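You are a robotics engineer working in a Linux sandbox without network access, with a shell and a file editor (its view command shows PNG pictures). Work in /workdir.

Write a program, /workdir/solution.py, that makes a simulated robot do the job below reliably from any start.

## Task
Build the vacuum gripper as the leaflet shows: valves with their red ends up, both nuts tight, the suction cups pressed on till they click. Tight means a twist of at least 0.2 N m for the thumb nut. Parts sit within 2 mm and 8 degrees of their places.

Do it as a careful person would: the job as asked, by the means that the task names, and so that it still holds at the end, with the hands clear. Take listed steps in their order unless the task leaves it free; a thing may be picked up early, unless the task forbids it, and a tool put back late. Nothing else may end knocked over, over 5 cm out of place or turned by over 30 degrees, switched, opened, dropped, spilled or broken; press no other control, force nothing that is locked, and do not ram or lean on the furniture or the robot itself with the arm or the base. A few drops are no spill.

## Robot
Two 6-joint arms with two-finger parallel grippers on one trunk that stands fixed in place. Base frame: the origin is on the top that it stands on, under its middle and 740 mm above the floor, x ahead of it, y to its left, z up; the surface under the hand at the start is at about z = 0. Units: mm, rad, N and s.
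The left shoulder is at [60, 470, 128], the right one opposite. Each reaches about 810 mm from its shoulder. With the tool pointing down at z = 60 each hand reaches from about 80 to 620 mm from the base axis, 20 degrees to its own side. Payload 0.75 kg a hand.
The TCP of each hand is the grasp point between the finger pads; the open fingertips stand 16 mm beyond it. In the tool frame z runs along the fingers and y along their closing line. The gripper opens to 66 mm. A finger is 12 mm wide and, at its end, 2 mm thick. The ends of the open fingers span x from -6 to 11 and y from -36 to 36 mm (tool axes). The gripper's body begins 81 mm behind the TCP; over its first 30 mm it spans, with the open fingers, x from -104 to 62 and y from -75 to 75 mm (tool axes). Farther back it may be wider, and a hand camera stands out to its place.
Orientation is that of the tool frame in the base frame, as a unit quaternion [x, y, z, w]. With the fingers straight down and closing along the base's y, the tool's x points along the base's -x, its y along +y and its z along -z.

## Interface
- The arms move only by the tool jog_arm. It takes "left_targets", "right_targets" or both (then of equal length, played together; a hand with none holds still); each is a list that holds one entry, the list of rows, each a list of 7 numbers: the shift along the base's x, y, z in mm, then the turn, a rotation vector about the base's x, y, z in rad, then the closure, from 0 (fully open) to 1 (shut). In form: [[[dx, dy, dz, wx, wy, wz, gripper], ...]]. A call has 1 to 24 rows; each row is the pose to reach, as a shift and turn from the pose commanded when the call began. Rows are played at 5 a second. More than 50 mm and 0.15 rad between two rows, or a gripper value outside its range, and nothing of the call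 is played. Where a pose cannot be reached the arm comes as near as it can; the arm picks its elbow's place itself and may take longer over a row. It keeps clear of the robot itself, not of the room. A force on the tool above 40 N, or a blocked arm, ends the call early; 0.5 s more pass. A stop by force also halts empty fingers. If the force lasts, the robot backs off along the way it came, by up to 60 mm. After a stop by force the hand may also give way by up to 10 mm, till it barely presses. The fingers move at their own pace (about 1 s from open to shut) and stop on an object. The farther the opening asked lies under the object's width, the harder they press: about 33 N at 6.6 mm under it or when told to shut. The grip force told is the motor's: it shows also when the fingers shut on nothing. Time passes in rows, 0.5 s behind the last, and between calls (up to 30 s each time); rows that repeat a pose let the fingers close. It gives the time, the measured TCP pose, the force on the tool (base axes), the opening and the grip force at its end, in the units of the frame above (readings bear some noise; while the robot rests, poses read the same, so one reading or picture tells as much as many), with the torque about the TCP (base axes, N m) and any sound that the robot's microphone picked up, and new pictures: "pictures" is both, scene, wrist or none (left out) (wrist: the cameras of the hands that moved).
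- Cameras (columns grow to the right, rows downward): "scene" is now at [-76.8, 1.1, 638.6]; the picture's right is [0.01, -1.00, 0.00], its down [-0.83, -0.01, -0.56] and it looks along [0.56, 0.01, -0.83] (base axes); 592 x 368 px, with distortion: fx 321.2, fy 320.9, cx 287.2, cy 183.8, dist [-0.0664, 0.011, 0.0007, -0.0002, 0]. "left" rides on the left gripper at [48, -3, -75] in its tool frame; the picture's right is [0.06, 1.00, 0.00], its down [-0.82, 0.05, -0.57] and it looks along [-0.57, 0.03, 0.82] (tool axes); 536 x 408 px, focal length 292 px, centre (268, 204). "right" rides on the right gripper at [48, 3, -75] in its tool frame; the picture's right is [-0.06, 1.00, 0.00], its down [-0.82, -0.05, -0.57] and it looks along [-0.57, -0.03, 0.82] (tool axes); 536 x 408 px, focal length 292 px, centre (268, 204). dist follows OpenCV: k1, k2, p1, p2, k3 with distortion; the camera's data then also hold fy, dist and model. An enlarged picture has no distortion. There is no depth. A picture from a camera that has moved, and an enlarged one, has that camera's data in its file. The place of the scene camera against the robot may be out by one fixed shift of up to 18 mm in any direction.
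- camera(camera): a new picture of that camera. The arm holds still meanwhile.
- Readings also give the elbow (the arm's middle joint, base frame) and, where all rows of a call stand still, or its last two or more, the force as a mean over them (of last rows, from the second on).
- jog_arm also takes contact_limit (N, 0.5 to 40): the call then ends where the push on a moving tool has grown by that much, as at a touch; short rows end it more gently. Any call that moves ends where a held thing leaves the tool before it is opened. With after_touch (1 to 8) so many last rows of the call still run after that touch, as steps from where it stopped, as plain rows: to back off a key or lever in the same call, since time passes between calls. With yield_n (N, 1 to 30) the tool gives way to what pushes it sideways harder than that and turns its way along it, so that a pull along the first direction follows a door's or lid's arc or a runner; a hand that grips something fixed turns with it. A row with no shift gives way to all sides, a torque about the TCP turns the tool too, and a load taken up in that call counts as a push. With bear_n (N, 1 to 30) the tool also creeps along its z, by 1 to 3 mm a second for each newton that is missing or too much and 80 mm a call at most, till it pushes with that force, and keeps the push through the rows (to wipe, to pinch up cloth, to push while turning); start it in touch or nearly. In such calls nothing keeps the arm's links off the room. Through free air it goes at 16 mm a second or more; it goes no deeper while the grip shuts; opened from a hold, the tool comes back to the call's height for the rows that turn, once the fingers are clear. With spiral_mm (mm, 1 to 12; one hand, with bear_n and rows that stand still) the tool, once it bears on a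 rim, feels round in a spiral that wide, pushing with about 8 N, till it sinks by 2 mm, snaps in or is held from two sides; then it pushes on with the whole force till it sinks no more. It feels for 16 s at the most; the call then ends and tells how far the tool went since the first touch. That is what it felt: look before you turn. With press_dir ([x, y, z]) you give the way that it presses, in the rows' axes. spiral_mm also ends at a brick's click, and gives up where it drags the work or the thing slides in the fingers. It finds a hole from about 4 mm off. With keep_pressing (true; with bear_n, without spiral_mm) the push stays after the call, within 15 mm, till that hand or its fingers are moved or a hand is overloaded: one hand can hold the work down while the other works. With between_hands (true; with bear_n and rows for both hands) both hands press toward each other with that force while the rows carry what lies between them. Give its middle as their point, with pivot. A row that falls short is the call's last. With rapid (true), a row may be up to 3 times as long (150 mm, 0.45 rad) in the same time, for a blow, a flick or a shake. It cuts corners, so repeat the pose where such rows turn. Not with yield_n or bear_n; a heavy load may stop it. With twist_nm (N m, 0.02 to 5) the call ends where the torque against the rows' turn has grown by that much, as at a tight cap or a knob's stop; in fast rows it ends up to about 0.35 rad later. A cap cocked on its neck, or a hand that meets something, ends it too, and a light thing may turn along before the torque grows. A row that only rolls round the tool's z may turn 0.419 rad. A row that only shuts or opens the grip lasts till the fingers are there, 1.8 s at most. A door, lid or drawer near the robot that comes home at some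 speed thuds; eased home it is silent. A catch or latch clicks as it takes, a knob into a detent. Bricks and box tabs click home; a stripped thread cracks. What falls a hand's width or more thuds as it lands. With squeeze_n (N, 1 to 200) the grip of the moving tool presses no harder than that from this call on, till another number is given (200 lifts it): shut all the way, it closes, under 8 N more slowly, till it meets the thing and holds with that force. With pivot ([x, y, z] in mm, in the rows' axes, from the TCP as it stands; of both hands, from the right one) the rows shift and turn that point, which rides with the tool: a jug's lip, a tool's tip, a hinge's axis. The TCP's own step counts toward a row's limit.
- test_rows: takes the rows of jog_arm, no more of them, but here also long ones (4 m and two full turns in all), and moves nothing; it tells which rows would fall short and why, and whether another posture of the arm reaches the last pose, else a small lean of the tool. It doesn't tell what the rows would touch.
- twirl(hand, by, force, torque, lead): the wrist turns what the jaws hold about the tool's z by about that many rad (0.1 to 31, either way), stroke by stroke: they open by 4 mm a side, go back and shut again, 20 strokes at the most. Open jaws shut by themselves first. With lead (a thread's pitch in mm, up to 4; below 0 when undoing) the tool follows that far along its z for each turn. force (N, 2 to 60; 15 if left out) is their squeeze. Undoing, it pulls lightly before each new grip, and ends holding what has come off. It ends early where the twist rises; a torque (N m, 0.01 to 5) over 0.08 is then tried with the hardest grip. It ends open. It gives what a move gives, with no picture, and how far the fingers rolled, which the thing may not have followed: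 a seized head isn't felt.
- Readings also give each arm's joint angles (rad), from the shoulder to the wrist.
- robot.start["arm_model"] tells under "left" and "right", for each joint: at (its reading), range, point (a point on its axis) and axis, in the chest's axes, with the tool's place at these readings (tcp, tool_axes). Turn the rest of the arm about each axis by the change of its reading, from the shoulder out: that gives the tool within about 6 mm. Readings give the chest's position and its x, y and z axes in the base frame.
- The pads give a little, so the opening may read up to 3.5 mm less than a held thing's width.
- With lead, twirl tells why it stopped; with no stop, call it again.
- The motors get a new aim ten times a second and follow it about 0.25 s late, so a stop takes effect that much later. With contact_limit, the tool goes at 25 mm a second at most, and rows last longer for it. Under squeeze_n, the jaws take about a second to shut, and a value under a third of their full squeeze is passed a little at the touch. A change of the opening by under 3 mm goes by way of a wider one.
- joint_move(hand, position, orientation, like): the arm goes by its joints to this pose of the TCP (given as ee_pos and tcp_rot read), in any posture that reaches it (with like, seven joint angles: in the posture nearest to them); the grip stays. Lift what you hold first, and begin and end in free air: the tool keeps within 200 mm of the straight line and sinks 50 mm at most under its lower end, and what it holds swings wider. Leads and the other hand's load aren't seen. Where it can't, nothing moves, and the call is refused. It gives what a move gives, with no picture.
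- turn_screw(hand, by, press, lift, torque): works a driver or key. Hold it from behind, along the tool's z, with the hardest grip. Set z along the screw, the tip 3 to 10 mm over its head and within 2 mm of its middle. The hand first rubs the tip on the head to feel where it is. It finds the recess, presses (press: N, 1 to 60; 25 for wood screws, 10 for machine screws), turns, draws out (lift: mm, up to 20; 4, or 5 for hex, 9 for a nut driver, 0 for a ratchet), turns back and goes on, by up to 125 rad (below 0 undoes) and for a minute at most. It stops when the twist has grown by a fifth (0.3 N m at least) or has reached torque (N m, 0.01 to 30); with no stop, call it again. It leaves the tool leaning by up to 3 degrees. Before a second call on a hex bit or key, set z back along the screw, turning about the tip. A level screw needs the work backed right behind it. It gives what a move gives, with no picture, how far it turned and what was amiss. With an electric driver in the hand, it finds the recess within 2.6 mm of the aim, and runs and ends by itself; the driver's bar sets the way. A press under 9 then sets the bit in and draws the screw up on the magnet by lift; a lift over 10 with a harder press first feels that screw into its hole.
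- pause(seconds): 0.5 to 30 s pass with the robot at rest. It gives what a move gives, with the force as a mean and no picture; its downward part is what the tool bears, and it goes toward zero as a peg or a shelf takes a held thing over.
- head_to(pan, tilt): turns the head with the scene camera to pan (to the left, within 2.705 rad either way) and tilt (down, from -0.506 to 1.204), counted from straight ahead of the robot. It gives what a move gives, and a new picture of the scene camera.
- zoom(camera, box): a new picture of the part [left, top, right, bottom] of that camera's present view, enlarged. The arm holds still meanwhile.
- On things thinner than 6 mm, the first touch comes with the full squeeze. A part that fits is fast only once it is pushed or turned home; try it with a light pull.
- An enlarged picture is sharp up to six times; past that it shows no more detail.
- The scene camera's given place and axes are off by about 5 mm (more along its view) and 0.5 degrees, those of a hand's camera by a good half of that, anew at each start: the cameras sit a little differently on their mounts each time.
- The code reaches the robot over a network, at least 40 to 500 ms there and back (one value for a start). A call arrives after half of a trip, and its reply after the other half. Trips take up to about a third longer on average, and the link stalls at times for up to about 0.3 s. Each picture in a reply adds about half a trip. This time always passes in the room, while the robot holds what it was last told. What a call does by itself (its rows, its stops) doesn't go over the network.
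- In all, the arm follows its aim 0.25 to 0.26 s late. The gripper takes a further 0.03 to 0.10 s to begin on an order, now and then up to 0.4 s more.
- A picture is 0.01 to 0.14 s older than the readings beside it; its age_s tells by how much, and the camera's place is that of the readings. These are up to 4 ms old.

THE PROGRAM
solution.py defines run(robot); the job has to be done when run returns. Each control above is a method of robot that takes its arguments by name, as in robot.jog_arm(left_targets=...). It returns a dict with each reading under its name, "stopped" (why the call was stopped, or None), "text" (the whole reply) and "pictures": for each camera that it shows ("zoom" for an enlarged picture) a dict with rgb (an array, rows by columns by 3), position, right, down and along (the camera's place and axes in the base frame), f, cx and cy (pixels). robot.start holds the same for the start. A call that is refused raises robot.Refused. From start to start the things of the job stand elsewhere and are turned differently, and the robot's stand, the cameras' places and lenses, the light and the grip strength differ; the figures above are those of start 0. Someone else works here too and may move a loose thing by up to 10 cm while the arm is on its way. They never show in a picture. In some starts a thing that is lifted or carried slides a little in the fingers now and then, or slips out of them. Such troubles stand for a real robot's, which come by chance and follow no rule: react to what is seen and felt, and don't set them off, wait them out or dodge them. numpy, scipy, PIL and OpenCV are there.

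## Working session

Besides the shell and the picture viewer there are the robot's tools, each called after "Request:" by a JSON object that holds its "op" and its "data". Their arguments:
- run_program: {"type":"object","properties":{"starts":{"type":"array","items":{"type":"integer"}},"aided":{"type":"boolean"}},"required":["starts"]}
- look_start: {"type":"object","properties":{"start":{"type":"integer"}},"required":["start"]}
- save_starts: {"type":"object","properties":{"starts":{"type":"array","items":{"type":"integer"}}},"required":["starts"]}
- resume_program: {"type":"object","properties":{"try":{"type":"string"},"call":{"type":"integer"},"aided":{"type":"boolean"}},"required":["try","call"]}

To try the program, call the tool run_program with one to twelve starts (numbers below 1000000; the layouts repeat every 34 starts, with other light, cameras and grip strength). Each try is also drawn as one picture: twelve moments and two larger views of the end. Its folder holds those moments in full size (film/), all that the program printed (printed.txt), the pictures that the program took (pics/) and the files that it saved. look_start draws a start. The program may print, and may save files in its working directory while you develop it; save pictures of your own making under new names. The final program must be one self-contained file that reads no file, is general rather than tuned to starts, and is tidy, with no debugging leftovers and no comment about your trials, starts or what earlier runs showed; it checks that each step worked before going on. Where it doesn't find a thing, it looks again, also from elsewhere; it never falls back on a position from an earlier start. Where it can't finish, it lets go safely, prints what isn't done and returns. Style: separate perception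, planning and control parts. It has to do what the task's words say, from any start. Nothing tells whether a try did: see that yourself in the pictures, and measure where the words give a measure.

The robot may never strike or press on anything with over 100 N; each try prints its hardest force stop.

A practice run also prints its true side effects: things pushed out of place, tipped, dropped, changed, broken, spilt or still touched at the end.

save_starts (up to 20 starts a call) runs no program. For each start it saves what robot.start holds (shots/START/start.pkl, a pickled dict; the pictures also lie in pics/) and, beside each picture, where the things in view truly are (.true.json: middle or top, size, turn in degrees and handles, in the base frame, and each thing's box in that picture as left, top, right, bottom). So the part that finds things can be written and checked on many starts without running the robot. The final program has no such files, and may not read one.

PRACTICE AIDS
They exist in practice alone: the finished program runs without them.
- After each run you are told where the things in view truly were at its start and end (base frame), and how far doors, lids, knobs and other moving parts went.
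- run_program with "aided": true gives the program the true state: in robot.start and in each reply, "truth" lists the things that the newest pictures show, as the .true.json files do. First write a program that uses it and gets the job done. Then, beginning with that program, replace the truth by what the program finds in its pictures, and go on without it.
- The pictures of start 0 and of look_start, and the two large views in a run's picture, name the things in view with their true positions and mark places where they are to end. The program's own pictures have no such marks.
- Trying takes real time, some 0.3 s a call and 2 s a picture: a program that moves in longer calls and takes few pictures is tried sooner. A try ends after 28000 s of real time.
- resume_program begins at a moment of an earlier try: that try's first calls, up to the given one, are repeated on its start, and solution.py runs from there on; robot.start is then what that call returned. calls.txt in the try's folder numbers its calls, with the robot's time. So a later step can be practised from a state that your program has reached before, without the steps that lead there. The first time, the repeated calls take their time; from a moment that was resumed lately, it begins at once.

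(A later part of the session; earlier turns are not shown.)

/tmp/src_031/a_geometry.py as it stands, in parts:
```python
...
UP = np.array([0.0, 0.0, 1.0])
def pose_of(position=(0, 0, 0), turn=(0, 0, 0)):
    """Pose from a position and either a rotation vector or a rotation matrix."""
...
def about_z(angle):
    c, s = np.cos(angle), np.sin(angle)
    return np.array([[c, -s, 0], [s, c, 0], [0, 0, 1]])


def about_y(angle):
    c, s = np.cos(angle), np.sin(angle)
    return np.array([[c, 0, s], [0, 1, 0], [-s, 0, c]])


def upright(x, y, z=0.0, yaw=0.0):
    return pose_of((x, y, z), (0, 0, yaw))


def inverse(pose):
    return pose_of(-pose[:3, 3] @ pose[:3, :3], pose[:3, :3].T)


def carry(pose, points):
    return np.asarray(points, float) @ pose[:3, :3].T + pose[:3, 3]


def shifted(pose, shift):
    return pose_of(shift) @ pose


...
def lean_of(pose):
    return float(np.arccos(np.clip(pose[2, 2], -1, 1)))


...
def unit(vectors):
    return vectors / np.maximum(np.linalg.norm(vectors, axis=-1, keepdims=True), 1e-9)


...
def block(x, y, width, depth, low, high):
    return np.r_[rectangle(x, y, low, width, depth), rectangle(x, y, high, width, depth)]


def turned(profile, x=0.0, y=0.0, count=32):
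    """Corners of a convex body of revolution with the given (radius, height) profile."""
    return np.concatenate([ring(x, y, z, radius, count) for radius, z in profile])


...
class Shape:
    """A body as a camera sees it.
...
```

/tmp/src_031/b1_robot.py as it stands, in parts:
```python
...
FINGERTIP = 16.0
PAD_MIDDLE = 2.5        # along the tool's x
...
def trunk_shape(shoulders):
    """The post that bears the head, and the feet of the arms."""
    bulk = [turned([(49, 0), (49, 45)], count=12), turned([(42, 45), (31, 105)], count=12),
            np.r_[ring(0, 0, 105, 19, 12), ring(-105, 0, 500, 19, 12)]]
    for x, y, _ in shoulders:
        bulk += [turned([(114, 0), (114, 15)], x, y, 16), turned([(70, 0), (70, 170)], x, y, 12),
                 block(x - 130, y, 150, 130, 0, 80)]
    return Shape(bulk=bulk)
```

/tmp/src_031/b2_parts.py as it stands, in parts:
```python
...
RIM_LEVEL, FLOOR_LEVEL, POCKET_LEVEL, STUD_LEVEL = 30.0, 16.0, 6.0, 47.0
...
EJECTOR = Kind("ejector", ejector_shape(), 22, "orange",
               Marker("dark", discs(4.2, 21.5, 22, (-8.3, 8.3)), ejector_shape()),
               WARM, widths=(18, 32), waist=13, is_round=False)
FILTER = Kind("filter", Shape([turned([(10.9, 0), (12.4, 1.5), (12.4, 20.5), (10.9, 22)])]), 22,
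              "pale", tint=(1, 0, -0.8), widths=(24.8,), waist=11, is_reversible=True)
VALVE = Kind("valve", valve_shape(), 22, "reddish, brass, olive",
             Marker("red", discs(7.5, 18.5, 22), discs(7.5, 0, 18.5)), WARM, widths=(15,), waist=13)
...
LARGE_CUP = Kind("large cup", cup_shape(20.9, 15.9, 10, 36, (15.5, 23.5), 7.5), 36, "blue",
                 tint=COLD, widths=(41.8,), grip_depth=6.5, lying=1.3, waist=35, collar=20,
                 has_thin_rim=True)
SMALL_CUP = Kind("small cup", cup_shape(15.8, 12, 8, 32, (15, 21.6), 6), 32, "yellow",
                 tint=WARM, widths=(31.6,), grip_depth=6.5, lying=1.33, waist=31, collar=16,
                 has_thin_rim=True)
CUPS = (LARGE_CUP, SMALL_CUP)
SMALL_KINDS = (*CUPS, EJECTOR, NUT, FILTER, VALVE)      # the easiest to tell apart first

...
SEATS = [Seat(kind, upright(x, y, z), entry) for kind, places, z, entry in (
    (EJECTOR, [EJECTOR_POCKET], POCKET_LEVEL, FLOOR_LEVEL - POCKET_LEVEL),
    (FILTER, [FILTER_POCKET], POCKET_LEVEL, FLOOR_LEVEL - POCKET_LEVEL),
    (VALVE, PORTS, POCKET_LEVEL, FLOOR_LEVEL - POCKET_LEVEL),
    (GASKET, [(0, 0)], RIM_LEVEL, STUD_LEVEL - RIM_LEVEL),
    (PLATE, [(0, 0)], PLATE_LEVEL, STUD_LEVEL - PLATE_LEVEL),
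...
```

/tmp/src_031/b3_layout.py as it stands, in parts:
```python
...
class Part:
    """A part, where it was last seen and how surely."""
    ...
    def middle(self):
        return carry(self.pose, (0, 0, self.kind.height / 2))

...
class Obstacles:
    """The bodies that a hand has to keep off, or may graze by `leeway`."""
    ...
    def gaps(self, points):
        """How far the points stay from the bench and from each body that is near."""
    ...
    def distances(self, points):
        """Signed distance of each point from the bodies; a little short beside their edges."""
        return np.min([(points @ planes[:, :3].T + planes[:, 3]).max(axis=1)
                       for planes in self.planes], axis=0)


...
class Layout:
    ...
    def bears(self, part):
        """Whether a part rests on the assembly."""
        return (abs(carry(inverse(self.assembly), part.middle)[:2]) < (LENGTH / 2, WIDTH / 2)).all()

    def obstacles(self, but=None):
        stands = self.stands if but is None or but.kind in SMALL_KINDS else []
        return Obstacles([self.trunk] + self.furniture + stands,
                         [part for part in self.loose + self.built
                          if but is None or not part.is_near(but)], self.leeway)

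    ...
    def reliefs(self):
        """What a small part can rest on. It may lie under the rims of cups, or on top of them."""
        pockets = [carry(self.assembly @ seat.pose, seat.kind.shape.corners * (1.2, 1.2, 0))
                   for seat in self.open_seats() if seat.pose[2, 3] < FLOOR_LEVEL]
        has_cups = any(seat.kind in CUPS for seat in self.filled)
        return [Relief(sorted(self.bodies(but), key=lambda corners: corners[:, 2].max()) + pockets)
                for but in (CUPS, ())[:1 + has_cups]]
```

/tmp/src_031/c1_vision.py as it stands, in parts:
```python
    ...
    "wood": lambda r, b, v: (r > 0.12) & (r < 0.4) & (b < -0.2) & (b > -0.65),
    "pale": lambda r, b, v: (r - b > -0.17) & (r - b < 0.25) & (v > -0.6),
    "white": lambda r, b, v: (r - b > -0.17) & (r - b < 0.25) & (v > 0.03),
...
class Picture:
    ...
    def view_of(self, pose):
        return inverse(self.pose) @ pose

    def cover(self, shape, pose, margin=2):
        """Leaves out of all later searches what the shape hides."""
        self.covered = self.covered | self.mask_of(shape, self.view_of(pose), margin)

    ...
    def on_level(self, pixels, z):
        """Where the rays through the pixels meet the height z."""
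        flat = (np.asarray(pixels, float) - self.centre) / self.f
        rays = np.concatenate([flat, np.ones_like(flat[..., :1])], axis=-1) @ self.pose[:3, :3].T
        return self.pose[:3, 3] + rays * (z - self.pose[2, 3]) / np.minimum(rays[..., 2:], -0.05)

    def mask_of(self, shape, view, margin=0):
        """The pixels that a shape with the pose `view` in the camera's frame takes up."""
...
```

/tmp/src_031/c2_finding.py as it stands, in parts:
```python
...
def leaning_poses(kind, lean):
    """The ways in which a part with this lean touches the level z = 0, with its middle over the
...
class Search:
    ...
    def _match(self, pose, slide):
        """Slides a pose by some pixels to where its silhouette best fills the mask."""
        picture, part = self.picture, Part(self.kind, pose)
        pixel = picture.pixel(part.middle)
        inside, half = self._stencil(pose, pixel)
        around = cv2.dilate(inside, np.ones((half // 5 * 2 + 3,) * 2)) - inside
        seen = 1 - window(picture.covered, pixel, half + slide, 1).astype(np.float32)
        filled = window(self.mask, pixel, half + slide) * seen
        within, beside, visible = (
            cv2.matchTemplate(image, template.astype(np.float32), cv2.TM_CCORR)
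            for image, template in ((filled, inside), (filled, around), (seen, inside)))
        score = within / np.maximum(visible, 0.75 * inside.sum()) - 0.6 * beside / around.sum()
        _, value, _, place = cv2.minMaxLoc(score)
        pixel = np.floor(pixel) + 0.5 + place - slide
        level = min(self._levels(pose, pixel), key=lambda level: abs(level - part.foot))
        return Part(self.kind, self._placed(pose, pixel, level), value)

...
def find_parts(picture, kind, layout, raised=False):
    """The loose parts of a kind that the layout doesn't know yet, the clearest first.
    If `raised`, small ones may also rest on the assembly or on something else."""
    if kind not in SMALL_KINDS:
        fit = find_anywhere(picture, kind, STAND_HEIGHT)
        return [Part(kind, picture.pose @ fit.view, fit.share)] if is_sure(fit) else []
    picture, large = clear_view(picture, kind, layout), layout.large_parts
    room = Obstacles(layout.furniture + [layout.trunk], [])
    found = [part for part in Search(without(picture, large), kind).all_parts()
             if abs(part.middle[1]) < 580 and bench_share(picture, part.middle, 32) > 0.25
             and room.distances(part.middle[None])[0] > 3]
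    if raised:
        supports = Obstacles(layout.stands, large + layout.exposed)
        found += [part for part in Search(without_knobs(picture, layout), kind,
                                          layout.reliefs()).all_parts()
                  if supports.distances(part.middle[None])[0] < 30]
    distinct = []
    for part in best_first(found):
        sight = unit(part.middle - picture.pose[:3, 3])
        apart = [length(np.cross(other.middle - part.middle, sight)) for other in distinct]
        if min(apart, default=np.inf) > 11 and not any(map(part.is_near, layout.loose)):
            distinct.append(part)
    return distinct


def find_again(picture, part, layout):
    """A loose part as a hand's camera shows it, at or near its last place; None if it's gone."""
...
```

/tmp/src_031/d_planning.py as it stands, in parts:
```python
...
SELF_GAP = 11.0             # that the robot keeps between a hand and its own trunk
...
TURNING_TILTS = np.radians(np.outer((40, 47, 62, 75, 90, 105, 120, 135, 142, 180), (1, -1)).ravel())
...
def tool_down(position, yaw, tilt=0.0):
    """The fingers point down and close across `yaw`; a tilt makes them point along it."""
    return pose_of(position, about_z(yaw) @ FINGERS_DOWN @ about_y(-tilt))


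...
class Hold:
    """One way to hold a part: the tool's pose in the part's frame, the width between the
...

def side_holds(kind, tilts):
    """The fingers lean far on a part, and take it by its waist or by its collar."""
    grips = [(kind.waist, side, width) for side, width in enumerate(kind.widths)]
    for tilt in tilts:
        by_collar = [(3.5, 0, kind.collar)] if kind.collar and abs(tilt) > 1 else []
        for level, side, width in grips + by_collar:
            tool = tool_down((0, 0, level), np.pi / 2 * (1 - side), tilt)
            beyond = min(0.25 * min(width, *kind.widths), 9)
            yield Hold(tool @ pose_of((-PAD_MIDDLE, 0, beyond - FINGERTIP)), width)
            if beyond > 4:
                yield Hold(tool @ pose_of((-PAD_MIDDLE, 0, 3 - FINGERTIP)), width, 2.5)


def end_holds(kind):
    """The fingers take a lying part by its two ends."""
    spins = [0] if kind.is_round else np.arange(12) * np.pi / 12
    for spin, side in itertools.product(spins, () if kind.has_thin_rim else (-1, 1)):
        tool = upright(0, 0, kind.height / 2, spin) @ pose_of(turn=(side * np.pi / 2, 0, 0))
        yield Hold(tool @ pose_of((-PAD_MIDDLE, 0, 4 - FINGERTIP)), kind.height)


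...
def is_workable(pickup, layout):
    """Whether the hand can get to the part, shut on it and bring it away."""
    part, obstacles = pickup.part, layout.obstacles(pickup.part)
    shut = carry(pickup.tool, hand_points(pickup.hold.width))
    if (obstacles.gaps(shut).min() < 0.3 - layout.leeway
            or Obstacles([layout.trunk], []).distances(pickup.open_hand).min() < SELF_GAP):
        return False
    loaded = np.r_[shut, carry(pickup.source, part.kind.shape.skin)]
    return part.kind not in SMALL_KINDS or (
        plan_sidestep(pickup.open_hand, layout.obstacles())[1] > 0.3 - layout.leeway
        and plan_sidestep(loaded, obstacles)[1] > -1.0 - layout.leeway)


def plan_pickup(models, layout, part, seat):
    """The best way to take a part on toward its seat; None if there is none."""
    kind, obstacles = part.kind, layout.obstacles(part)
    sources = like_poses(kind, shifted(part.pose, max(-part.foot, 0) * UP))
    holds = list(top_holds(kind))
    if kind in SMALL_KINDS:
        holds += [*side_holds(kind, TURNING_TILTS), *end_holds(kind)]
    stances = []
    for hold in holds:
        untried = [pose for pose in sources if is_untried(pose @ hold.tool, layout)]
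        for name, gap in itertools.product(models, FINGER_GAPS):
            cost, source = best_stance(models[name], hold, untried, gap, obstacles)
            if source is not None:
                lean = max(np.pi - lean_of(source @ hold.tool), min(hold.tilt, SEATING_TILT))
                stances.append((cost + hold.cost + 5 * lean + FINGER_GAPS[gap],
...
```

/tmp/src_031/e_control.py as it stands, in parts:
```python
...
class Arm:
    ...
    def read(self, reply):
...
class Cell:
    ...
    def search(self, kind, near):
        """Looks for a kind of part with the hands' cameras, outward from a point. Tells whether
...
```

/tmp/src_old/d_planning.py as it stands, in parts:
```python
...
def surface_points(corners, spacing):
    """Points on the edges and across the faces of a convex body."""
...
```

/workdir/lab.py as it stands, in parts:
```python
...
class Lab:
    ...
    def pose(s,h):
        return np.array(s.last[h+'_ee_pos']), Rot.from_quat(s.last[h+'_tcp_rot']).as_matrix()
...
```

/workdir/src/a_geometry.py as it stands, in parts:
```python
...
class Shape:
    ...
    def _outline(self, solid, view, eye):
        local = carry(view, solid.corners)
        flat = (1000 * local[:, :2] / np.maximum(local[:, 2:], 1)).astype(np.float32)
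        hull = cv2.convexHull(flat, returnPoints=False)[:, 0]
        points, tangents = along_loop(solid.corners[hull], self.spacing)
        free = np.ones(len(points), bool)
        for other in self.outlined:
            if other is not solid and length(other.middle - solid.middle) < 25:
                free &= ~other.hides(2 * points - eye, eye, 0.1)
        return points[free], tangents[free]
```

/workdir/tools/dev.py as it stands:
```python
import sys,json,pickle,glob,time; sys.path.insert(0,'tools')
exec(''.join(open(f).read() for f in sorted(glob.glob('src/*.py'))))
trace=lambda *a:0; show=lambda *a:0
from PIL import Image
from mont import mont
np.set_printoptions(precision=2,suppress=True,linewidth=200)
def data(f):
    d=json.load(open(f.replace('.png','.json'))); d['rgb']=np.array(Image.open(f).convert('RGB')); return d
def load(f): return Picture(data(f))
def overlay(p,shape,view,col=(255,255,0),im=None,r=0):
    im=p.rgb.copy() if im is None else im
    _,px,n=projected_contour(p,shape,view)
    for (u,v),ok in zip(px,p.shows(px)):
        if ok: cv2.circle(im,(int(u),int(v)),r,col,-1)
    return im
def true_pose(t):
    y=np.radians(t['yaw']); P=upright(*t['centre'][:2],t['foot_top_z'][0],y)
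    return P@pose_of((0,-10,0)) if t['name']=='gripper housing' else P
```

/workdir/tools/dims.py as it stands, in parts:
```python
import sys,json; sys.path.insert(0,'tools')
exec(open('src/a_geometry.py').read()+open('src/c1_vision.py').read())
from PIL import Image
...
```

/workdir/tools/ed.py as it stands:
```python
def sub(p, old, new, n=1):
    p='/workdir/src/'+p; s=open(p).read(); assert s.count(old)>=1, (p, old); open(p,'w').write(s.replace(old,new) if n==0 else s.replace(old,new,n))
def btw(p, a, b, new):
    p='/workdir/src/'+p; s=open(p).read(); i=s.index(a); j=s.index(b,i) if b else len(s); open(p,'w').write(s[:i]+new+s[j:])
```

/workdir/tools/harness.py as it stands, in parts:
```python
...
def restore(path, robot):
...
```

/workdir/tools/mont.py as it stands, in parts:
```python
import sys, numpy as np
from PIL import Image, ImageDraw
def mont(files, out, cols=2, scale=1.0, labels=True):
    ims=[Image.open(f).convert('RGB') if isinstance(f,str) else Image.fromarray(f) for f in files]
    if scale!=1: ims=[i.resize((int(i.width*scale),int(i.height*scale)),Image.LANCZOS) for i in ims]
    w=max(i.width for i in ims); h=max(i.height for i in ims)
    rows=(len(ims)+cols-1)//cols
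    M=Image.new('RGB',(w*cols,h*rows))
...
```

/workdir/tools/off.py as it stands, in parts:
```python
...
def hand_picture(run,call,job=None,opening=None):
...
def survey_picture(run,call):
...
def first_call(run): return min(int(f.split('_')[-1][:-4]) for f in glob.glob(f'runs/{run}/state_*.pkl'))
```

View /workdir/v/a.png

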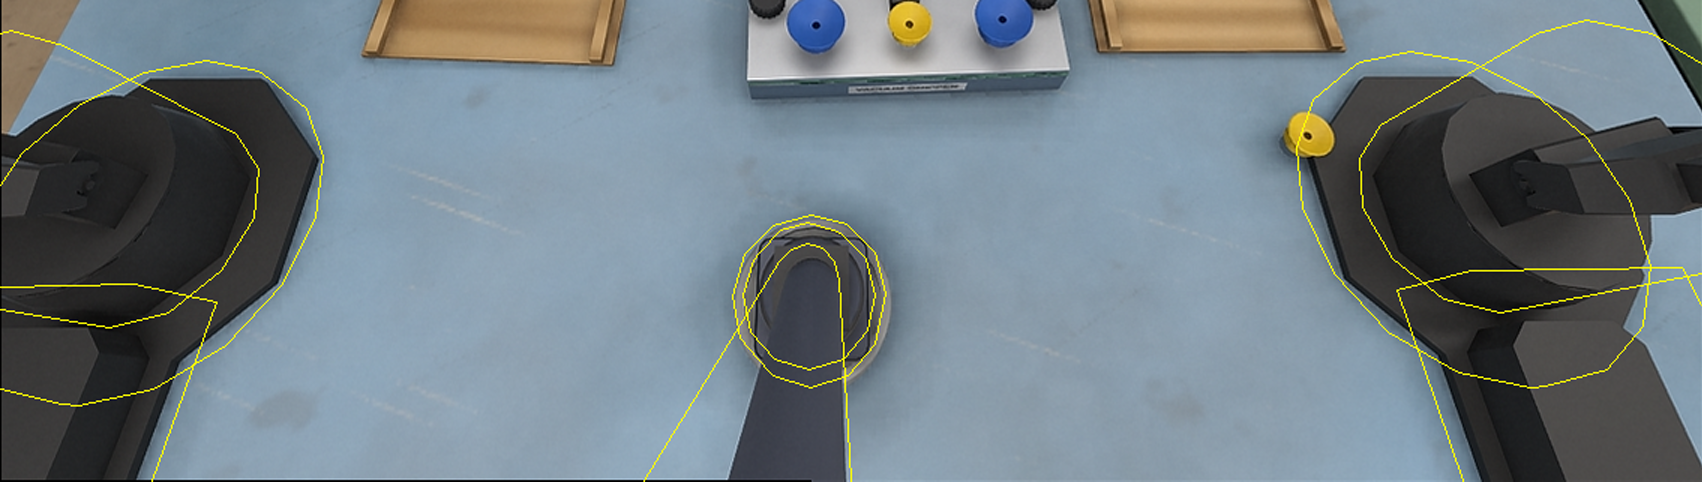

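```bash
cd /workdir; cat > /tmp/q.py <<'EOF'
exec(open('/workdir/tools/off.py').read())
job,p=survey_picture('031_start49',844); L=job.layout
print(L.assembly[:3,3],'truth 212,-68')
off=np.array([212,-68,0])-L.assembly[:3,3]
for name,sh,pts in (('L',(60,470,0),[(148,79),(262,79),(317,158),(278,283),(176,360)]),('R',(60,-470,0),[(1473,77),(1363,77),(1308,157),(1345,278),(1441,354)])):
    for z in (5,10,15):
        q=np.array([p.on_level(np.array([x/1.5,y/1.5+380]),z)+off-sh for x,y in pts])
        print(name,z,q[:,:2].round().tolist(),np.hypot(q[:,0],q[:,1]).round())
EOF
python /tmp/q.py; R=runs/031_start46; grep -v "lower\|stand \[" $R/log.txt | sed -n '/DROPPED filter/,$p' | cut -c1-160 | head -64
```

```text
[208.54 -70.88   0.  ] truth 212,-68
L 5 [[107.0, 50.0], [106.0, -39.0], [45.0, -101.0], [-40.0, -102.0], [-86.0, -52.0]] [118. 113. 111. 110. 101.]
L 10 [[105.0, 46.0], [104.0, -42.0], [43.0, -104.0], [-41.0, -105.0], [-87.0, -56.0]] [114. 112. 113. 113. 103.]
L 15 [[103.0, 41.0], [102.0, -46.0], [42.0, -107.0], [-42.0, -108.0], [-87.0, -59.0]] [111. 112. 115. 116. 105.]
R 5 [[100.0, -45.0], [101.0, 41.0], [39.0, 104.0], [-44.0, 105.0], [-91.0, 57.0]] [110. 109. 111. 114. 107.]
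R 10 [[98.0, -41.0], [99.0, 45.0], [37.0, 107.0], [-45.0, 107.0], [-91.0, 60.0]] [106. 108. 113. 116. 109.]
R 15 [[96.0, -37.0], [97.0, 48.0], [36.0, 110.0], [-46.0, 110.0], [-92.0, 63.0]] [103. 108. 116. 119. 111.]
 188.3 #124 DROPPED filter [300.  -0.  86.] 11 16
 188.3 #124 SETBACK test drop [('filter cartridge', [340.0, -63.0, 28.0], 88)]
 188.3 #124 LOST filter [220.1  -61.82 113.36]
 193.4 #130 survey gas96 cup98 lar97 lar97 lar97 lar97 sma88 sma86 thu91 thu87 fil86 val90 val88 val88 val88 val87 val87 2 4
 200.2 #132    refined [-1.25 -0.73 -2.18] lean 0 34 115 [0.3  0.73 0.  ] 0.47
 200.2 #132 SETBACK the filter isn't where it was seen [('filter cartridge', [340.0, -63.0, 28.0], 88)]
 204.0 #137 survey gas97 cup98 lar98 lar97 lar97 lar97 sma88 sma86 thu92 thu86 fil67 val92 val89 val88 val88 val88 val88 2 4
 210.1 #139    refined [-2.31 -0.78 -2.55] lean 0 33 115 [0.29 0.71 0.  ] 0.45
 210.1 #139 SETBACK the filter isn't where it was seen [('filter cartridge', [340.0, -63.0, 28.0], 88)]
 213.8 #144 survey gas97 cup98 lar98 lar97 lar97 lar97 sma88 sma86 thu91 thu86 fil47 val89 val88 val88 val88 val88 val88 2 4
 219.7 #146    refined [-2.41 -2.06 -0.67] lean 0 32 115 [0.28 0.67 0.  ] 0.44
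 219.7 #146 SETBACK the filter isn't where it was seen [('filter cartridge', [340.0, -63.0, 28.0], 88)]
 223.3 #151 survey gas97 cup98 lar97 lar97 lar97 lar97 sma88 sma86 thu91 thu86 fil(lying)44 val90 val89 val89 val88 val88 val87 2 4
 229.8 #153    refined [ 2.98  7.86 -0.  ] lean 90 0 88 [0.   0.59 0.  ] 0.24
 229.8 #153 SETBACK the filter isn't where it was seen [('filter cartridge', [340.0, -63.0, 28.0], 88)]
 236.1 #158 survey gas97 cup98 lar98 lar97 lar97 lar97 sma88 sma86 thu92 thu87 val92 val89 val89 val88 val88 val88 2 4
 251.4 #163    refined [-5.74 16.12  7.1 ] lean 90 57 116 [0.49 0.68 0.  ] 0.57
 251.4 #163 FETCH filter right tilt 40 24.8 7.0 lying [144. -29.  48.] seat [-38.   0.]
 266.7 #167    refined [ 18.22 -59.58   7.27] lean 90 26 63 [0.41 0.65 0.  ] 0.51
 266.7 #167 SETBACK the filter isn't where it was seen [('filter cartridge', [340.0, -63.0, 28.0], 88)]
 275.2 #173 survey gas97 cup98 lar97 lar97 lar97 lar97 sma88 sma86 thu91 thu86 val92 val88 val88 val88 val88 val88 2 4
 285.0 #177    refined [ 80.82 -50.01  -0.59] lean 90 103 113 [0.91 0.8  0.  ] 0.87
 285.0 #177 LEEWAY 1.5
 285.0 #177 FETCH filter left tilt 62 24.8 2.5 lying [341. -65.  26.] seat [-38.   0.]
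 298.6 #179    refined [-0.77  0.69  1.62] lean 90 108 112 [0.96 0.78 0.  ] 0.89
 298.6 #179    seen [-0.91  1.17  1.6  -0.05  0.13  2.56] lying 0.89
 308.6 #189    gripped 23.5 [0.1  0.5  0.11]
 308.6 #189 DELIVER filter bench [117.  51.   2.] lean 11 tool 51 1
 313.2 #191    held filter [-1.93  0.1   2.51] [ 0.02  0.89 -0.03] 58 71 0.77
 325.4 #200    refined [ 7.07  2.09 -1.3 ] lean 0 105 115 [0.91 0.84 0.  ] 0.88
 325.4 #200 FETCH filter right tilt 0 24.8 7.0 upright [122.  52.  12.] seat [-38.   0.]
 336.4 #203    refined [-60.53   5.42  -0.76] lean 0 76 84 [0.9  0.83 0.  ] 0.87
 336.4 #203    seen [-60.52   5.42  -0.76  -0.04  -0.03  -0.01] upright 0.87
 336.4 #203 FETCH filter right tilt 16 24.8 7.0 upright [62. 58. 11.] seat [-38.   0.]
 343.2 #205    refined [-0.29  0.76  0.87] lean 0 77 77 [1. 1. 0.] 1.0
 343.2 #205    seen [-0.29  0.76  0.76 -0.   -0.   -0.01] upright 1.0
 351.1 #213    gripped 23.6 [-0.64 -1.23 -0.1 ]
 351.1 #213 DELIVER filter seat [220. -61.   6.] lean 0 tool 16 1
 354.9 #215    held filter [-0.56  0.01  1.88] [ 0.01 -0.74  0.  ] 82 87 0.9
 354.9 #215    assembly [0.44 0.32 0.42] -0.1 269 293
 363.1 #225    in seat [-0.59 -0.6   1.25  0.2  -0.14  0.  ] 72 81
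 363.1 #225    seated True ('filter ca', [-0.6, -0.6, 0.0], 180)
 363.1 #225 FETCH valve left tilt 24 15 7.0 upright [460.  97.  11.] seat [ 68. -32.]
 370.8 #228    refined [-0.45 -0.42 -1.76] lean 0 97 102 [0.95 0.96 0.  ] 0.95
 370.8 #228    seen [-0.44 -0.42 -1.76  0.   -0.03  0.02] upright 0.95
 381.1 #239    gripped 13.6 [ 0.52  0.09 -0.33]
 381.1 #239 DELIVER valve seat [331. -63.   6.] lean 0 tool 24 1
 387.6 #243 DROPPED valve [329. -62.  88.] 14 16
 387.6 #243 SETBACK test drop [('check valve', [329.0, -64.0, 21.0], 127), ('filter cartridge', [220.0, -61.0, 17.0], 180)]
 387.6 #243 LOST valve [330.36 -60.05  87.93]
 392.8 #249 survey gas96 cup98 lar97 lar97 lar97 lar97 sma88 sma86 thu91 thu85 val90 val88 val88 val88 val87 val(upside down)49 2 4
 400.4 #251    refined [-1.9   4.69 -2.86] lean 121 48 58 [0.83 0.97 0.  ] 0.81
 411.1 #254    refined [-2.84  0.34 -1.26] lean 0 77 102 [0.75 0.94 0.  ] 0.83
 416.0 #256    refined [-2.68  0.61 -1.08] lean 0 75 102 [0.74 0.92 0.  ] 0.81
 420.1 #258    refined [-2.74  1.04 -1.32] lean 0 78 102 [0.76 0.93 0.  ] 0.83
 424.5 #260    refined [-1.43  0.73 -1.43] lean 0 78 102 [0.76 0.93 0.  ] 0.83
 428.9 #262    refined [-1.7   1.53 -1.24] lean 0 73 102 [0.72 0.91 0.  ] 0.8
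 428.9 #262 LEEWAY 1.5
 428.9 #262 LEEWAY 3.0
 428.9 #262 LEEWAY 4.5
 428.9 #262 LEEWAY 6.0
 428.9 #262 SETBACK no hand can take the valve where it is [('check valve', [329.0, -64.0, 21.0], 127), ('filter cartridge', [220.0, -61.0, 17.0], 180)]
 440.8 #267 survey gas96 cup98 lar97 lar97 lar97 lar97 sma88 sma86 thu92 thu86 val90 val89 val88 val88 val87 val(upside down)49 2 4
 448.1 #269    refined [-1.5   4.85 -2.72] lean 122 45 49 [0.92 0.96 0.  ] 0.86
```

```bash
cd /workdir; R=runs/031_start51; grep -v "lower\|stand \[" $R/log.txt | sed -n '/DROPPED filter/,$p' | sed 's/gas9.*thu.. //' | cut -c1-130 | head -24; python tools/mont.py v/a.png 3 0.9 runs/031_start46/o_0132* runs/031_start46/o_0163* runs/031_start46/o_0251* $(ls $R/o_*sight_filter* | sed -n '2p;3p;7p')
```

```text
 222.6 #141 DROPPED filter [191.  64. 100.] 21 23
 222.6 #141 SETBACK test drop [('filter cartridge', [197.0, 66.0, 21.0], 143)]
 222.6 #141 LOST filter [194.7   66.26  82.16]
 227.4 #147 survey fil65 val92 val91 val90 val89 val88 val87 1 4
 235.1 #149    refined [-22.61 -39.77  13.4 ] lean 90 0 62 [0.   0.49 0.  ] 0.2
 235.1 #149 SETBACK the filter isn't where it was seen [('filter cartridge', [197.0, 66.0, 21.0], 143)]
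 239.4 #154 survey fil45 val92 val92 val91 val89 val89 val87 1 4
 246.7 #156    refined [-22.92 -40.12  13.4 ] lean 90 0 59 [0.   0.47 0.  ] 0.19
 246.7 #156 SETBACK the filter isn't where it was seen [('filter cartridge', [197.0, 66.0, 21.0], 143)]
 251.3 #161 survey val92 val91 val91 val89 val88 val87 1 4
 259.9 #165    refined [42.16 53.94 -2.38] lean 90 26 117 [0.22 0.38 0.  ] 0.29
 259.9 #165 SETBACK the filter isn't where it was seen [('filter cartridge', [197.0, 66.0, 21.0], 143)]
 266.0 #170 survey val92 val91 val91 val89 val89 val87 1 4
 281.4 #175    refined [118.35 -16.9  -13.61] lean 90 6 65 [0.09 0.48 0.  ] 0.25
 281.4 #175 SETBACK the filter isn't where it was seen [('filter cartridge', [197.0, 66.0, 21.0], 143)]
 286.9 #180 survey val91 val91 val91 val89 val89 val86 1 4
 297.0 #184    refined [14.72  5.75  1.35] lean 90 5 87 [0.06 0.58 0.  ] 0.27
 297.0 #184 SETBACK the filter isn't where it was seen [('filter cartridge', [197.0, 66.0, 21.0], 143)]
 302.7 #189 survey val92 val91 val91 val90 val89 val87 1 4
 318.2 #194    refined [-12.74  61.69  15.97] lean 90 15 88 [0.17 0.32 0.  ] 0.23
 318.2 #194 SETBACK the filter isn't where it was seen [('filter cartridge', [197.0, 66.0, 21.0], 143)]
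 325.1 #199 survey val92 val91 val91 val90 val89 val86 1 4
 334.9 #203    refined [  3.19 -15.38   0.  ] lean 0 6 115 [0.05 0.36 0.  ] 0.17
 334.9 #203 SETBACK the filter isn't where it was seen [('filter cartridge', [197.0, 66.0, 21.0], 143)]
```

View /workdir/v/a.png

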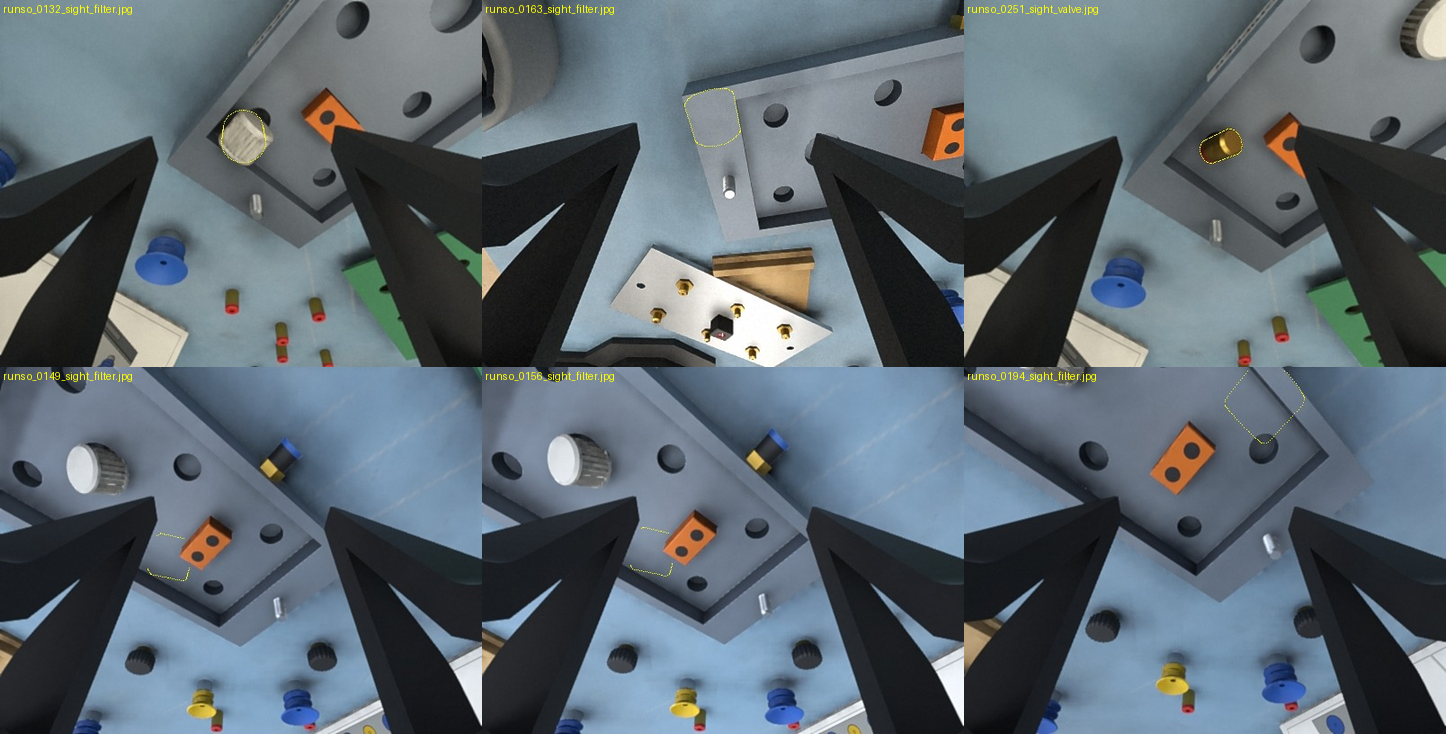

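```bash
cd /workdir; cat > /tmp/q.py <<'EOF'
exec(open('/workdir/tools/off.py').read())
import re
trace=lambda *a:None
for run in sorted(os.path.basename(r) for r in glob.glob('runs/031_*')+glob.glob('runs/029_*')):
    log=open(f'runs/{run}/log.txt').read()
    c0=first_call(run); job,p=survey_picture(run,c0); L=job.layout
    def stat(p,m):
        r,b,v=p.shades; m=(m>0)&(p.covered==0)
        return np.percentile((r-b)[m],[3,20,50,80,97]) if m.sum()>20 else np.zeros(5), (np.percentile(v[m],[10,50,90]) if m.sum()>20 else 0)
    er=lambda m,k:cv2.erode(m,np.ones((k,k)))
    f=[q for q in L.loose if q.kind is FILTER]
    if not f: continue
    a=stat(p,er(p.mask_of(FILTER.shape,p.view_of(f[0].pose)),3)); h=stat(p,er(p.mask_of(Shape([block(0,0,240,120,0,30)]),p.view_of(L.assembly)),5))
    call=int(sorted(glob.glob(f'runs/{run}/o_*sight_filter*'))[0].split('o_')[-1][:4])
    job2=restore(f'runs/{run}/state_{min(k for k in (int(x.split("_")[-1][:-4]) for x in glob.glob(f"runs/{run}/state_*.pkl")) if k>=call)}.pkl',None)
    _,arm,q=hand_picture(run,call,opening=66)
    part=find_again(q,f[0],L)
    b=stat(q,er(q.mask_of(FILTER.shape,q.view_of(part.pose)),5)) if part else (0,0)
    call=int(sorted(glob.glob(f'runs/{run}/o_*assembly*'))[0].split('o_')[-1][:4])
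    job3,arm,q=hand_picture(run,call); q.cover(Shape([block(0,0,60,60,-10,50)]),arm.tool)
    h2=stat(q,er(q.mask_of(Shape([block(0,0,240,120,0,30)]),q.view_of(job3.layout.assembly)),9))
    print(run[4:],'F',a[0][[0,1,2]],b[0][[0,1,2]] if part else 0,'H',h[0][2:],h2[0][2:],'v',a[1][1],b[1][1] if part else 0,h[1][1:],h2[1][1:])
EOF
python /tmp/q.py 2>&1 | sed 's/np.float32//g' | awk '{gsub(/[0-9]\.[0-9][0-9][0-9]+/,"&"); print}' | sed -E 's/(\.[0-9]{2})[0-9]+/\1/g'
```

```text
start10 F [-0.07 -0.04 -0.02] [-0.04 -0.01  0.01] H [-0.17 -0.16 -0.16] [-0.18 -0.16 -0.15] v 0.03 0.11 [-0.18 -0.09] [-0.38 -0.17]
start11 F [-0.09 -0.03 -0.  ] [-0.06 -0.02  0.02] H [-0.16 -0.16 -0.15] [-0.18 -0.17 -0.15] v 0.16 0.20 [-0.12 -0.03] [-0.41 -0.14]
start12 F [-0.09 -0.01  0.01] [-0.04  0.    0.02] H [-0.16 -0.16 -0.15] [-0.17 -0.15 -0.13] v 0.15 0.20 [-0.18 -0.02] [-0.38 -0.23]
start13 F [-0.06 -0.01  0.02] [0.   0.02 0.03] H [-0.17 -0.17 -0.16] [-0.17 -0.16 -0.14] v 0.18 0.19 [-0.21 -0.08] [-0.33 -0.07]
start17 F [-0.12 -0.05 -0.01] [-0.02  0.02  0.04] H [-0.19 -0.17 -0.17] [-0.18 -0.17 -0.15] v 0.03 0.09 [-0.14 -0.04] [-0.51 -0.24]
start18 F [-0.05 -0.    0.02] [-0.    0.01  0.02] H [-0.18 -0.18 -0.16] [-0.18 -0.16 -0.14] v 0.08 0.14 [-0.19 -0.12] [-0.32 -0.15]
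start2 F [-0.13 -0.05  0.01] 0 H [-0.2  -0.19 -0.17] [-0.19 -0.17 -0.15] v 0.19 0 [-0.17 -0.1 ] [-0.52 -0.16]
start4 F [-0.06 -0.    0.02] [-0.01  0.02  0.02] H [-0.2  -0.18 -0.17] [-0.19 -0.15 -0.13] v 0.19 0.16 [-0.13 -0.02] [-0.35 -0.22]
start5 F [-0.06  0.    0.03] [-0.01  0.03  0.04] H [-0.19 -0.18 -0.17] [-0.19 -0.16 -0.14] v 0.18 0.18 [-0.2  -0.11] [-0.35 -0.15]
start6 F [-0.05  0.    0.02] [0.   0.02 0.02] H [-0.2  -0.19 -0.18] [-0.18 -0.16 -0.14] v 0.08 0.04 [-0.18 -0.09] [-0.26 -0.05]
start7 F [-0.08 -0.01  0.02] [-0.    0.03  0.03] H [-0.19 -0.18 -0.17] [-0.19 -0.17 -0.15] v -0.02 0.05 [-0.23 -0.13] [-0.43 -0.15]
start8 F [-0.1  -0.05 -0.03] [-0.07 -0.02  0.01] H [-0.17 -0.16 -0.16] [-0.18 -0.16 -0.15] v 0.16 0.16 [-0.11 -0.02] [-0.4  -0.16]
start46 F [-0.07 -0.01  0.01] [-0.02  0.01  0.02] H [-0.19 -0.19 -0.18] [-0.19 -0.16 -0.06] v 0.12 0.22 [-0.21 -0.06] [-0.63 -0.39]
start47 F [-0.05  0.    0.02] [0.01 0.02 0.03] H [-0.18 -0.17 -0.16] [-0.16 -0.15 -0.15] v 0.18 0.20 [-0.2  -0.06] [-0.2  -0.04]
start48 F [-0.09 -0.02  0.01] [-0.    0.01  0.02] H [-0.21 -0.2  -0.18] [-0.18 -0.16 -0.15] v -0.04 0.14 [-0.28 -0.21] [-0.27 -0.1 ]
start49 F [-0.09 -0.02  0.01] [-0.    0.01  0.01] H [-0.19 -0.18 -0.17] [-0.2  -0.15 -0.04] v 0.22 0.17 [-0.22 -0.15] [-0.63 -0.35]
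start50 F [-0.07 -0.01  0.01] [-0.02  0.01  0.03] H [-0.16 -0.15 -0.14] [-0.15 -0.15 -0.13] v 0.16 0.11 [-0.22 -0.11] [-0.31 -0.19]
start51 F [-0.04  0.01  0.02] [0.01 0.03 0.05] H [-0.16 -0.15 -0.14] [-0.16 -0.15 -0.14] v 0.05 0.14 [-0.28 -0.17] [-0.22 -0.11]
start52 F [-0.06 -0.01  0.01] [-0.02  0.01  0.02] H [-0.17 -0.16 -0.16] [-0.18 -0.15 -0.13] v 0.10 0.14 [-0.17 -0.09] [-0.39 -0.14]
start53 F [-0.07 -0.03  0.02] [-0.02  0.01  0.02] H [-0.22 -0.21 -0.19] [-0.19 -0.17 -0.16] v 0.23 0.14 [-0.32 -0.24] [-0.25 -0.04]
start68 F [-0.07  0.01  0.03] [0.01 0.03 0.03] H [-0.2  -0.19 -0.18] [-0.18 -0.16 -0.14] v 0.02 0.06 [-0.25 -0.18] [-0.33 -0.17]
start69 F [-0.07 -0.03  0.  ] [-0.03  0.    0.02] H [-0.16 -0.15 -0.14] [-0.16 -0.15 -0.12] v 0.09 0.02 [-0.24 -0.15] [-0.4  -0.17]
start70 F [-0.11 -0.    0.02] [-0.05  0.01  0.03] H [-0.19 -0.18 -0.17] [-0.18 -0.15 -0.13] v 0.21 0.09 [-0.28 -0.22] [-0.44 -0.15]
start71 F [-0.05  0.01  0.02] [0.01 0.03 0.03] H [-0.19 -0.19 -0.17] [-0.17 -0.15 -0.13] v 0.15 0.15 [-0.32 -0.25] [-0.31 -0.15]
```

```bash
cd /workdir; cat > /tmp/e3.py <<'EOF'
exec(open('tools/ed.py').read())
sub('c1_vision.py', '''"pale": lambda r, b, v: (r - b > -0.17)''', '''"pale": lambda r, b, v: (r - b > -0.1)''')
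sub('c2_finding.py', '''0.6 * beside / around.sum()''', '''0.6 * beside / (around.sum() + 1)''')
sub('c2_finding.py', '''        score = within / np.maximum(visible, 0.75 * inside.sum()) - 0.6 * beside / (around.sum() + 1)
''', '''        score = (within / np.maximum(visible, 0.75 * inside.sum() + 1)
                 - 0.6 * beside / (around.sum() + 1))
''')
sub('c2_finding.py', '''    room = Obstacles(layout.furniture + [layout.trunk], [])
''', '''    room = Obstacles(layout.furniture, [])
''')
sub('b3_layout.py', '''        return np.min([(points @ planes[:, :3].T + planes[:, 3]).max(axis=1)
                       for planes in self.planes], axis=0)
''', '''        distances = [(points @ planes[:, :3].T + planes[:, 3]).max(axis=1) for planes in self.planes]
        return np.min(distances + [np.full(len(points), np.inf)], axis=0)
'''.replace('''distances = [(points @ planes[:, :3].T + planes[:, 3]).max(axis=1) for planes in self.planes]
        return np.min(distances +''', '''each = [(points @ planes[:, :3].T + planes[:, 3]).max(axis=1) for planes in self.planes]
        return np.min(each +'''))
sub('b1_robot.py', '''        bulk += [turned([(114, 0), (114, 15)], x, y, 16), turned([(70, 0), (70, 170)], x, y, 12),
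                 block(x - 130, y, 150, 130, 0, 80)]
''', '''        bulk += [np.r_[block(x, y, 210, 88, 0, 11), block(x, y, 88, 210, 0, 11)],
                 turned([(70, 0), (70, 170)], x, y, 12), block(x - 130, y, 150, 130, 0, 80)]
''')
sub('d_planning.py', '''    if (obstacles.gaps(shut).min() < 0.3 - layout.leeway
            or Obstacles([layout.trunk], []).distances(pickup.open_hand).min() < SELF_GAP):
        return False
''', '''    from_trunk = Obstacles([layout.trunk], []).distances(pickup.open_hand).min()
    if min(obstacles.gaps(shut).min() - 0.3, (from_trunk - SELF_GAP) / 2) < -layout.leeway:
        return False
''')
btw('d_planning.py', '''def side_holds(kind, tilts):''', '''def end_holds''', '''def side_holds(kind, tilts, near_ends=False):
    """The fingers lean far on a part, and take it by its waist, its collar or near an end."""
    levels = {kind.waist: 0.0}
    if near_ends and kind.collar is None:
        levels |= {4.0: 3.0, kind.height - 4: 3.0}
    grips = [(level, side, width, cost) for level, cost in levels.items()
             for side, width in enumerate(kind.widths)]
    for tilt in tilts:
        by_collar = [(3.5, 0, kind.collar, 0.0)] if kind.collar and abs(tilt) > 1 else []
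        for level, side, width, cost in grips + by_collar:
            tool = tool_down((0, 0, level), np.pi / 2 * (1 - side), tilt)
            beyond = min(0.25 * min(width, *kind.widths), 9)
            yield Hold(tool @ pose_of((-PAD_MIDDLE, 0, beyond - FINGERTIP)), width, cost)
            if beyond > 4:
                yield Hold(tool @ pose_of((-PAD_MIDDLE, 0, 3 - FINGERTIP)), width, cost + 2.5)


''')
sub('d_planning.py', '''side_holds(kind, TURNING_TILTS), *end''', '''side_holds(kind, TURNING_TILTS, layout.bears(part)), *end''')
EOF
python /tmp/e3.py; grep -n "collar" src/*.py | cut -c1-150; cat tools/mc2.py
```

```text
src/b2_parts.py:60:def cup_shape(lip, bellows, collar, height, folds, hollow):
src/b2_parts.py:61:    solids = [turned([(collar, height - 10), (lip, height - 1), (lip - 1, height)])]
src/b2_parts.py:64:    return Shape(solids, bulk=[turned([(collar, 0), (collar, folds[0] - 2.5)], count=16)],
src/b2_parts.py:110:    collar: float = None        # the width of its foot, if that is narrower
src/b2_parts.py:140:                 tint=COLD, widths=(41.8,), grip_depth=6.5, lying=1.3, waist=35, collar=20,
src/b2_parts.py:143:                 tint=WARM, widths=(31.6,), grip_depth=6.5, lying=1.33, waist=31, collar=16,
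src/c2_finding.py:281:        if kind is NUT and part.rest == "upright":      # its collar is in the shade
src/d_planning.py:82:    """The fingers lean far on a part, and take it by its waist, its collar or near an end."""
src/d_planning.py:84:    if near_ends and kind.collar is None:
src/d_planning.py:89:        by_collar = [(3.5, 0, kind.collar, 0.0)] if kind.collar and abs(tilt) > 1 else []
src/d_planning.py:90:        for level, side, width, cost in grips + by_collar:
# Monte Carlo: cups lying on the plate among seated ones
exec(open('/workdir/tools/off.py').read())
trace=lambda *a:0
import collections
seed=int(sys.argv[1]); N=int(sys.argv[2])
rng=np.random.default_rng(seed)
runs=sorted(glob.glob('runs/029_start*'))
C=collections.Counter(); t0=time.time()
for i in range(N):
    run=runs[rng.integers(len(runs))]; kind=CUPS[i%2]
    job=restore(f'{run}/state_{first_call(run[5:])}.pkl',None); L=job.layout; M=job.cell.models
    L.loose=[]
    seats=[s for s in SEATS if s.kind is kind]; seats=[seats[k] for k in rng.permutation(len(seats))]; k=rng.integers(1 if kind is LARGE_CUP else 0,len(seats))
    L.filled=[s for s in SEATS[:SEATS.index([s for s in SEATS if s.kind is kind][0])]]+seats[:k]; seat=seats[k]
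    ob=L.obstacles(); sk=np.concatenate([surface_points(s.corners,5.0) for s in kind.shape.solids])
    while 1:
        poses=list(leaning_poses(kind,kind.lying)); spot=carry(L.assembly,(rng.uniform(-105,105),rng.uniform(-45,45),39))
        p=Part(kind,shifted(upright(0,0,0,rng.random())@poses[rng.integers(len(poses))],spot),1,True)
        g=ob.distances(carry(p.pose,sk)+0.3*UP).min()
        if g>0: break
    L.loose=[p]
    for L.leeway in (0,1.5,3):
        plan=plan_pickup(M,L,p,seat)
        if plan: break
    loc=carry(inverse(L.assembly),p.middle)[:2].round(); ax=(inverse(L.assembly)[:3,:3]@p.pose[:3,2])[:2].round(1)
    if plan is None: C['none']+=1; print(kind.name,k,loc,ax,'NONE'); continue
    a=plan_sidestep(plan.open_hand,L.obstacles()); b=plan_sidestep(np.r_[carry(plan.tool,hand_points(plan.hold.width)),carry(plan.source,kind.shape.skin)],L.obstacles(p))
    C['ok',L.leeway,a[0] is not None,b[0] is not None]+=1
print(C,round(time.time()-t0))
```

```bash
cd /workdir; cat > /tmp/e4.py <<'EOF'
exec(open('tools/ed.py').read())
sub('d_planning.py', '''    levels = {kind.waist: 0.0}
    if near_ends and kind.collar is None:
        levels |= {4.0: 3.0, kind.height - 4: 3.0}
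''', '''    levels = {kind.waist: 0.0} | ({4.0: 3.0, kind.height - 4: 3.0} if near_ends else {})
''')
sub('d_planning.py', '''        holds += [*side_holds(kind, TURNING_TILTS, layout.bears(part)), *end_holds(kind)]
''', '''        near_ends = kind in INSERTS and layout.bears(part)
        holds += [*side_holds(kind, TURNING_TILTS, near_ends), *end_holds(kind)]
''')
sub('b2_parts.py', '''CUPS = (LARGE_CUP, SMALL_CUP)
''', '''CUPS, INSERTS = (LARGE_CUP, SMALL_CUP), (EJECTOR, FILTER, VALVE)
''')
sub('b3_layout.py', '''if seat.pose[2, 3] < FLOOR_LEVEL]''', '''if seat.kind in INSERTS]''')
EOF
python /tmp/e4.py
cat > tools/mc3.py <<'EOF'
# Monte Carlo: inserts lying in the housing's recess, or tilted in a pocket
exec(open('/workdir/tools/off.py').read())
trace=lambda *a:0
import collections
seed=int(sys.argv[1]); N=int(sys.argv[2])
rng=np.random.default_rng(seed)
runs=sorted(glob.glob('runs/031_start*'))
C=collections.Counter(); t0=time.time()
for i in range(N):
    run=runs[rng.integers(len(runs))]; kind=(VALVE,VALVE,VALVE,FILTER,EJECTOR)[i%5]
    job=restore(f'{run}/state_{first_call(run[5:])}.pkl',None); L=job.layout; M=job.cell.models
    L.trunk=trunk_shape([a.kinematics.shoulder for a in job.cell.arms.values()])
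    L.loose=[q for q in L.loose if q.kind is not kind]
    seats=[s for s in SEATS if s.kind is kind]; seats=[seats[k] for k in rng.permutation(len(seats))]; k=rng.integers(0,len(seats))
    L.filled=[s for s in SEATS[:SEATS.index([s for s in SEATS if s.kind is kind][0])]]+seats[:k]; seat=seats[k]
    ob=L.obstacles(); sk=np.concatenate([surface_points(s.corners,4.0) for s in kind.shape.solids])
    mode=rng.choice(['free','wall','pocket'],p=[.25,.5,.25])
    if mode=='pocket':
        lean=rng.choice([0.6,0.9,2.2,2.5,np.pi]); R=about_z(rng.random()*6.3)@about_y(lean)
        mid=(L.assembly@seat.pose)[:3,3]+(0,0,(15 if lean<3 else 11)+rng.normal(-0.5,1))
        p=Part(kind,pose_of(mid-R[:,2]*11,R),1,True)
    else:
        while 1:
            poses=list(leaning_poses(kind,kind.lying)); spot=carry(L.assembly,(rng.uniform(-85,85),rng.uniform(-45,45),16))
            p=Part(kind,shifted(upright(0,0,0,rng.random())@poses[rng.integers(len(poses))],spot),1,True)
            if ob.distances(carry(p.pose,sk)+0.3*UP).min()>0: break
        if mode=='wall':
            d=unit(np.cross(p.pose[:3,2],UP))*rng.choice([-1,1])
            while ob.distances(carry(p.pose,sk)+0.3*UP+d).min()>0: p.pose=shifted(p.pose,d)
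    L.loose+=[p]
    for L.leeway in (0,1.5,3,4.5,6):
        plan=plan_pickup(M,L,p,seat)
        if plan: break
    loc=carry(inverse(L.assembly),p.middle).round(); ax=(inverse(L.assembly)[:3,:3]@p.pose[:3,2]).round(1)
    if plan is None: C[str(mode),'none']+=1; print(kind.name,mode,k,loc,ax,'NONE'); continue
    if L.leeway>2: print(kind.name,mode,k,loc,ax,L.leeway)
    C[str(mode),L.leeway]+=1
print(sorted(C.items(),key=str),round(time.time()-t0))
EOF
(timeout 560 python tools/mc3.py 1 40 > /tmp/m1.txt 2>&1 &) ; cat > /tmp/q.py <<'EOF'
exec(open('/workdir/tools/off.py').read())
for run,sv,call in (('031_start46',130,132),('031_start51',147,149),('031_start70',None,None),('031_start71',None,None)):
    if sv is None:
        import re
        log=open(f'runs/{run}/log.txt').read(); log=log[log.index('DROPPED filter'):]
        sv=int(re.search(r'#(\d+) survey',log)[1]); call=int(re.search(r'#(\d+)    refined',log)[1]); print(log.split('\n')[1][:120])
    job,p=survey_picture(run,sv); L=job.layout; L.loose=[q for q in L.loose if q.kind is not FILTER]
    found=find_parts(p,FILTER,L,raised=True); print(run,[(q.middle.round(),q.rest,round(q.score,2)) for q in found[:4]])
    _,arm,q=hand_picture(run,call,job,66)
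    r=find_again(q,found[0],L); print(r and (r.middle,np.degrees(lean_of(r.pose))))
mont(SHOWN,'v/a.png',4,0.8)
EOF
python /tmp/q.py
```

```text
031_start46 [(array([342., -63.,  27.]), 'upright', 0.9)]
   refined [-3.53  0.64  1.59] lean 90 116 116 [1. 1. 0.] 0.9989091309152919
(array([338.97, -62.69,  28.59]), np.float64(89.7909368890518))
031_start51 [(array([196.,  69.,  17.]), 'upright', 0.88)]
   refined [-1.91 -1.66  4.84] lean 36 94 97 [0.97 0.74 0.  ] 0.7983142246535572
(array([194.04,  67.47,  21.84]), np.float64(36.39358822670309))
 114.6 #72 SETBACK test drop []
031_start70 [(array([318.,  79.,  41.]), 'upright', 0.95)]
   refined [2.38 1.79 0.62] lean 0 111 111 [1.   0.98 0.  ] 0.9909734513274336
(array([320.12,  80.95,  41.62]), np.float64(0.4012291469634453))
 118.9 #74 SETBACK test drop []
031_start71 [(array([298., 121.,  27.]), 'upright', 0.92)]
   refined [-1.52  0.01  0.28] lean 0 108 120 [0.9  0.97 0.  ] 0.9269373345101501
(array([296.56, 121.44,  27.28]), np.float64(0.3870613107359989))
```

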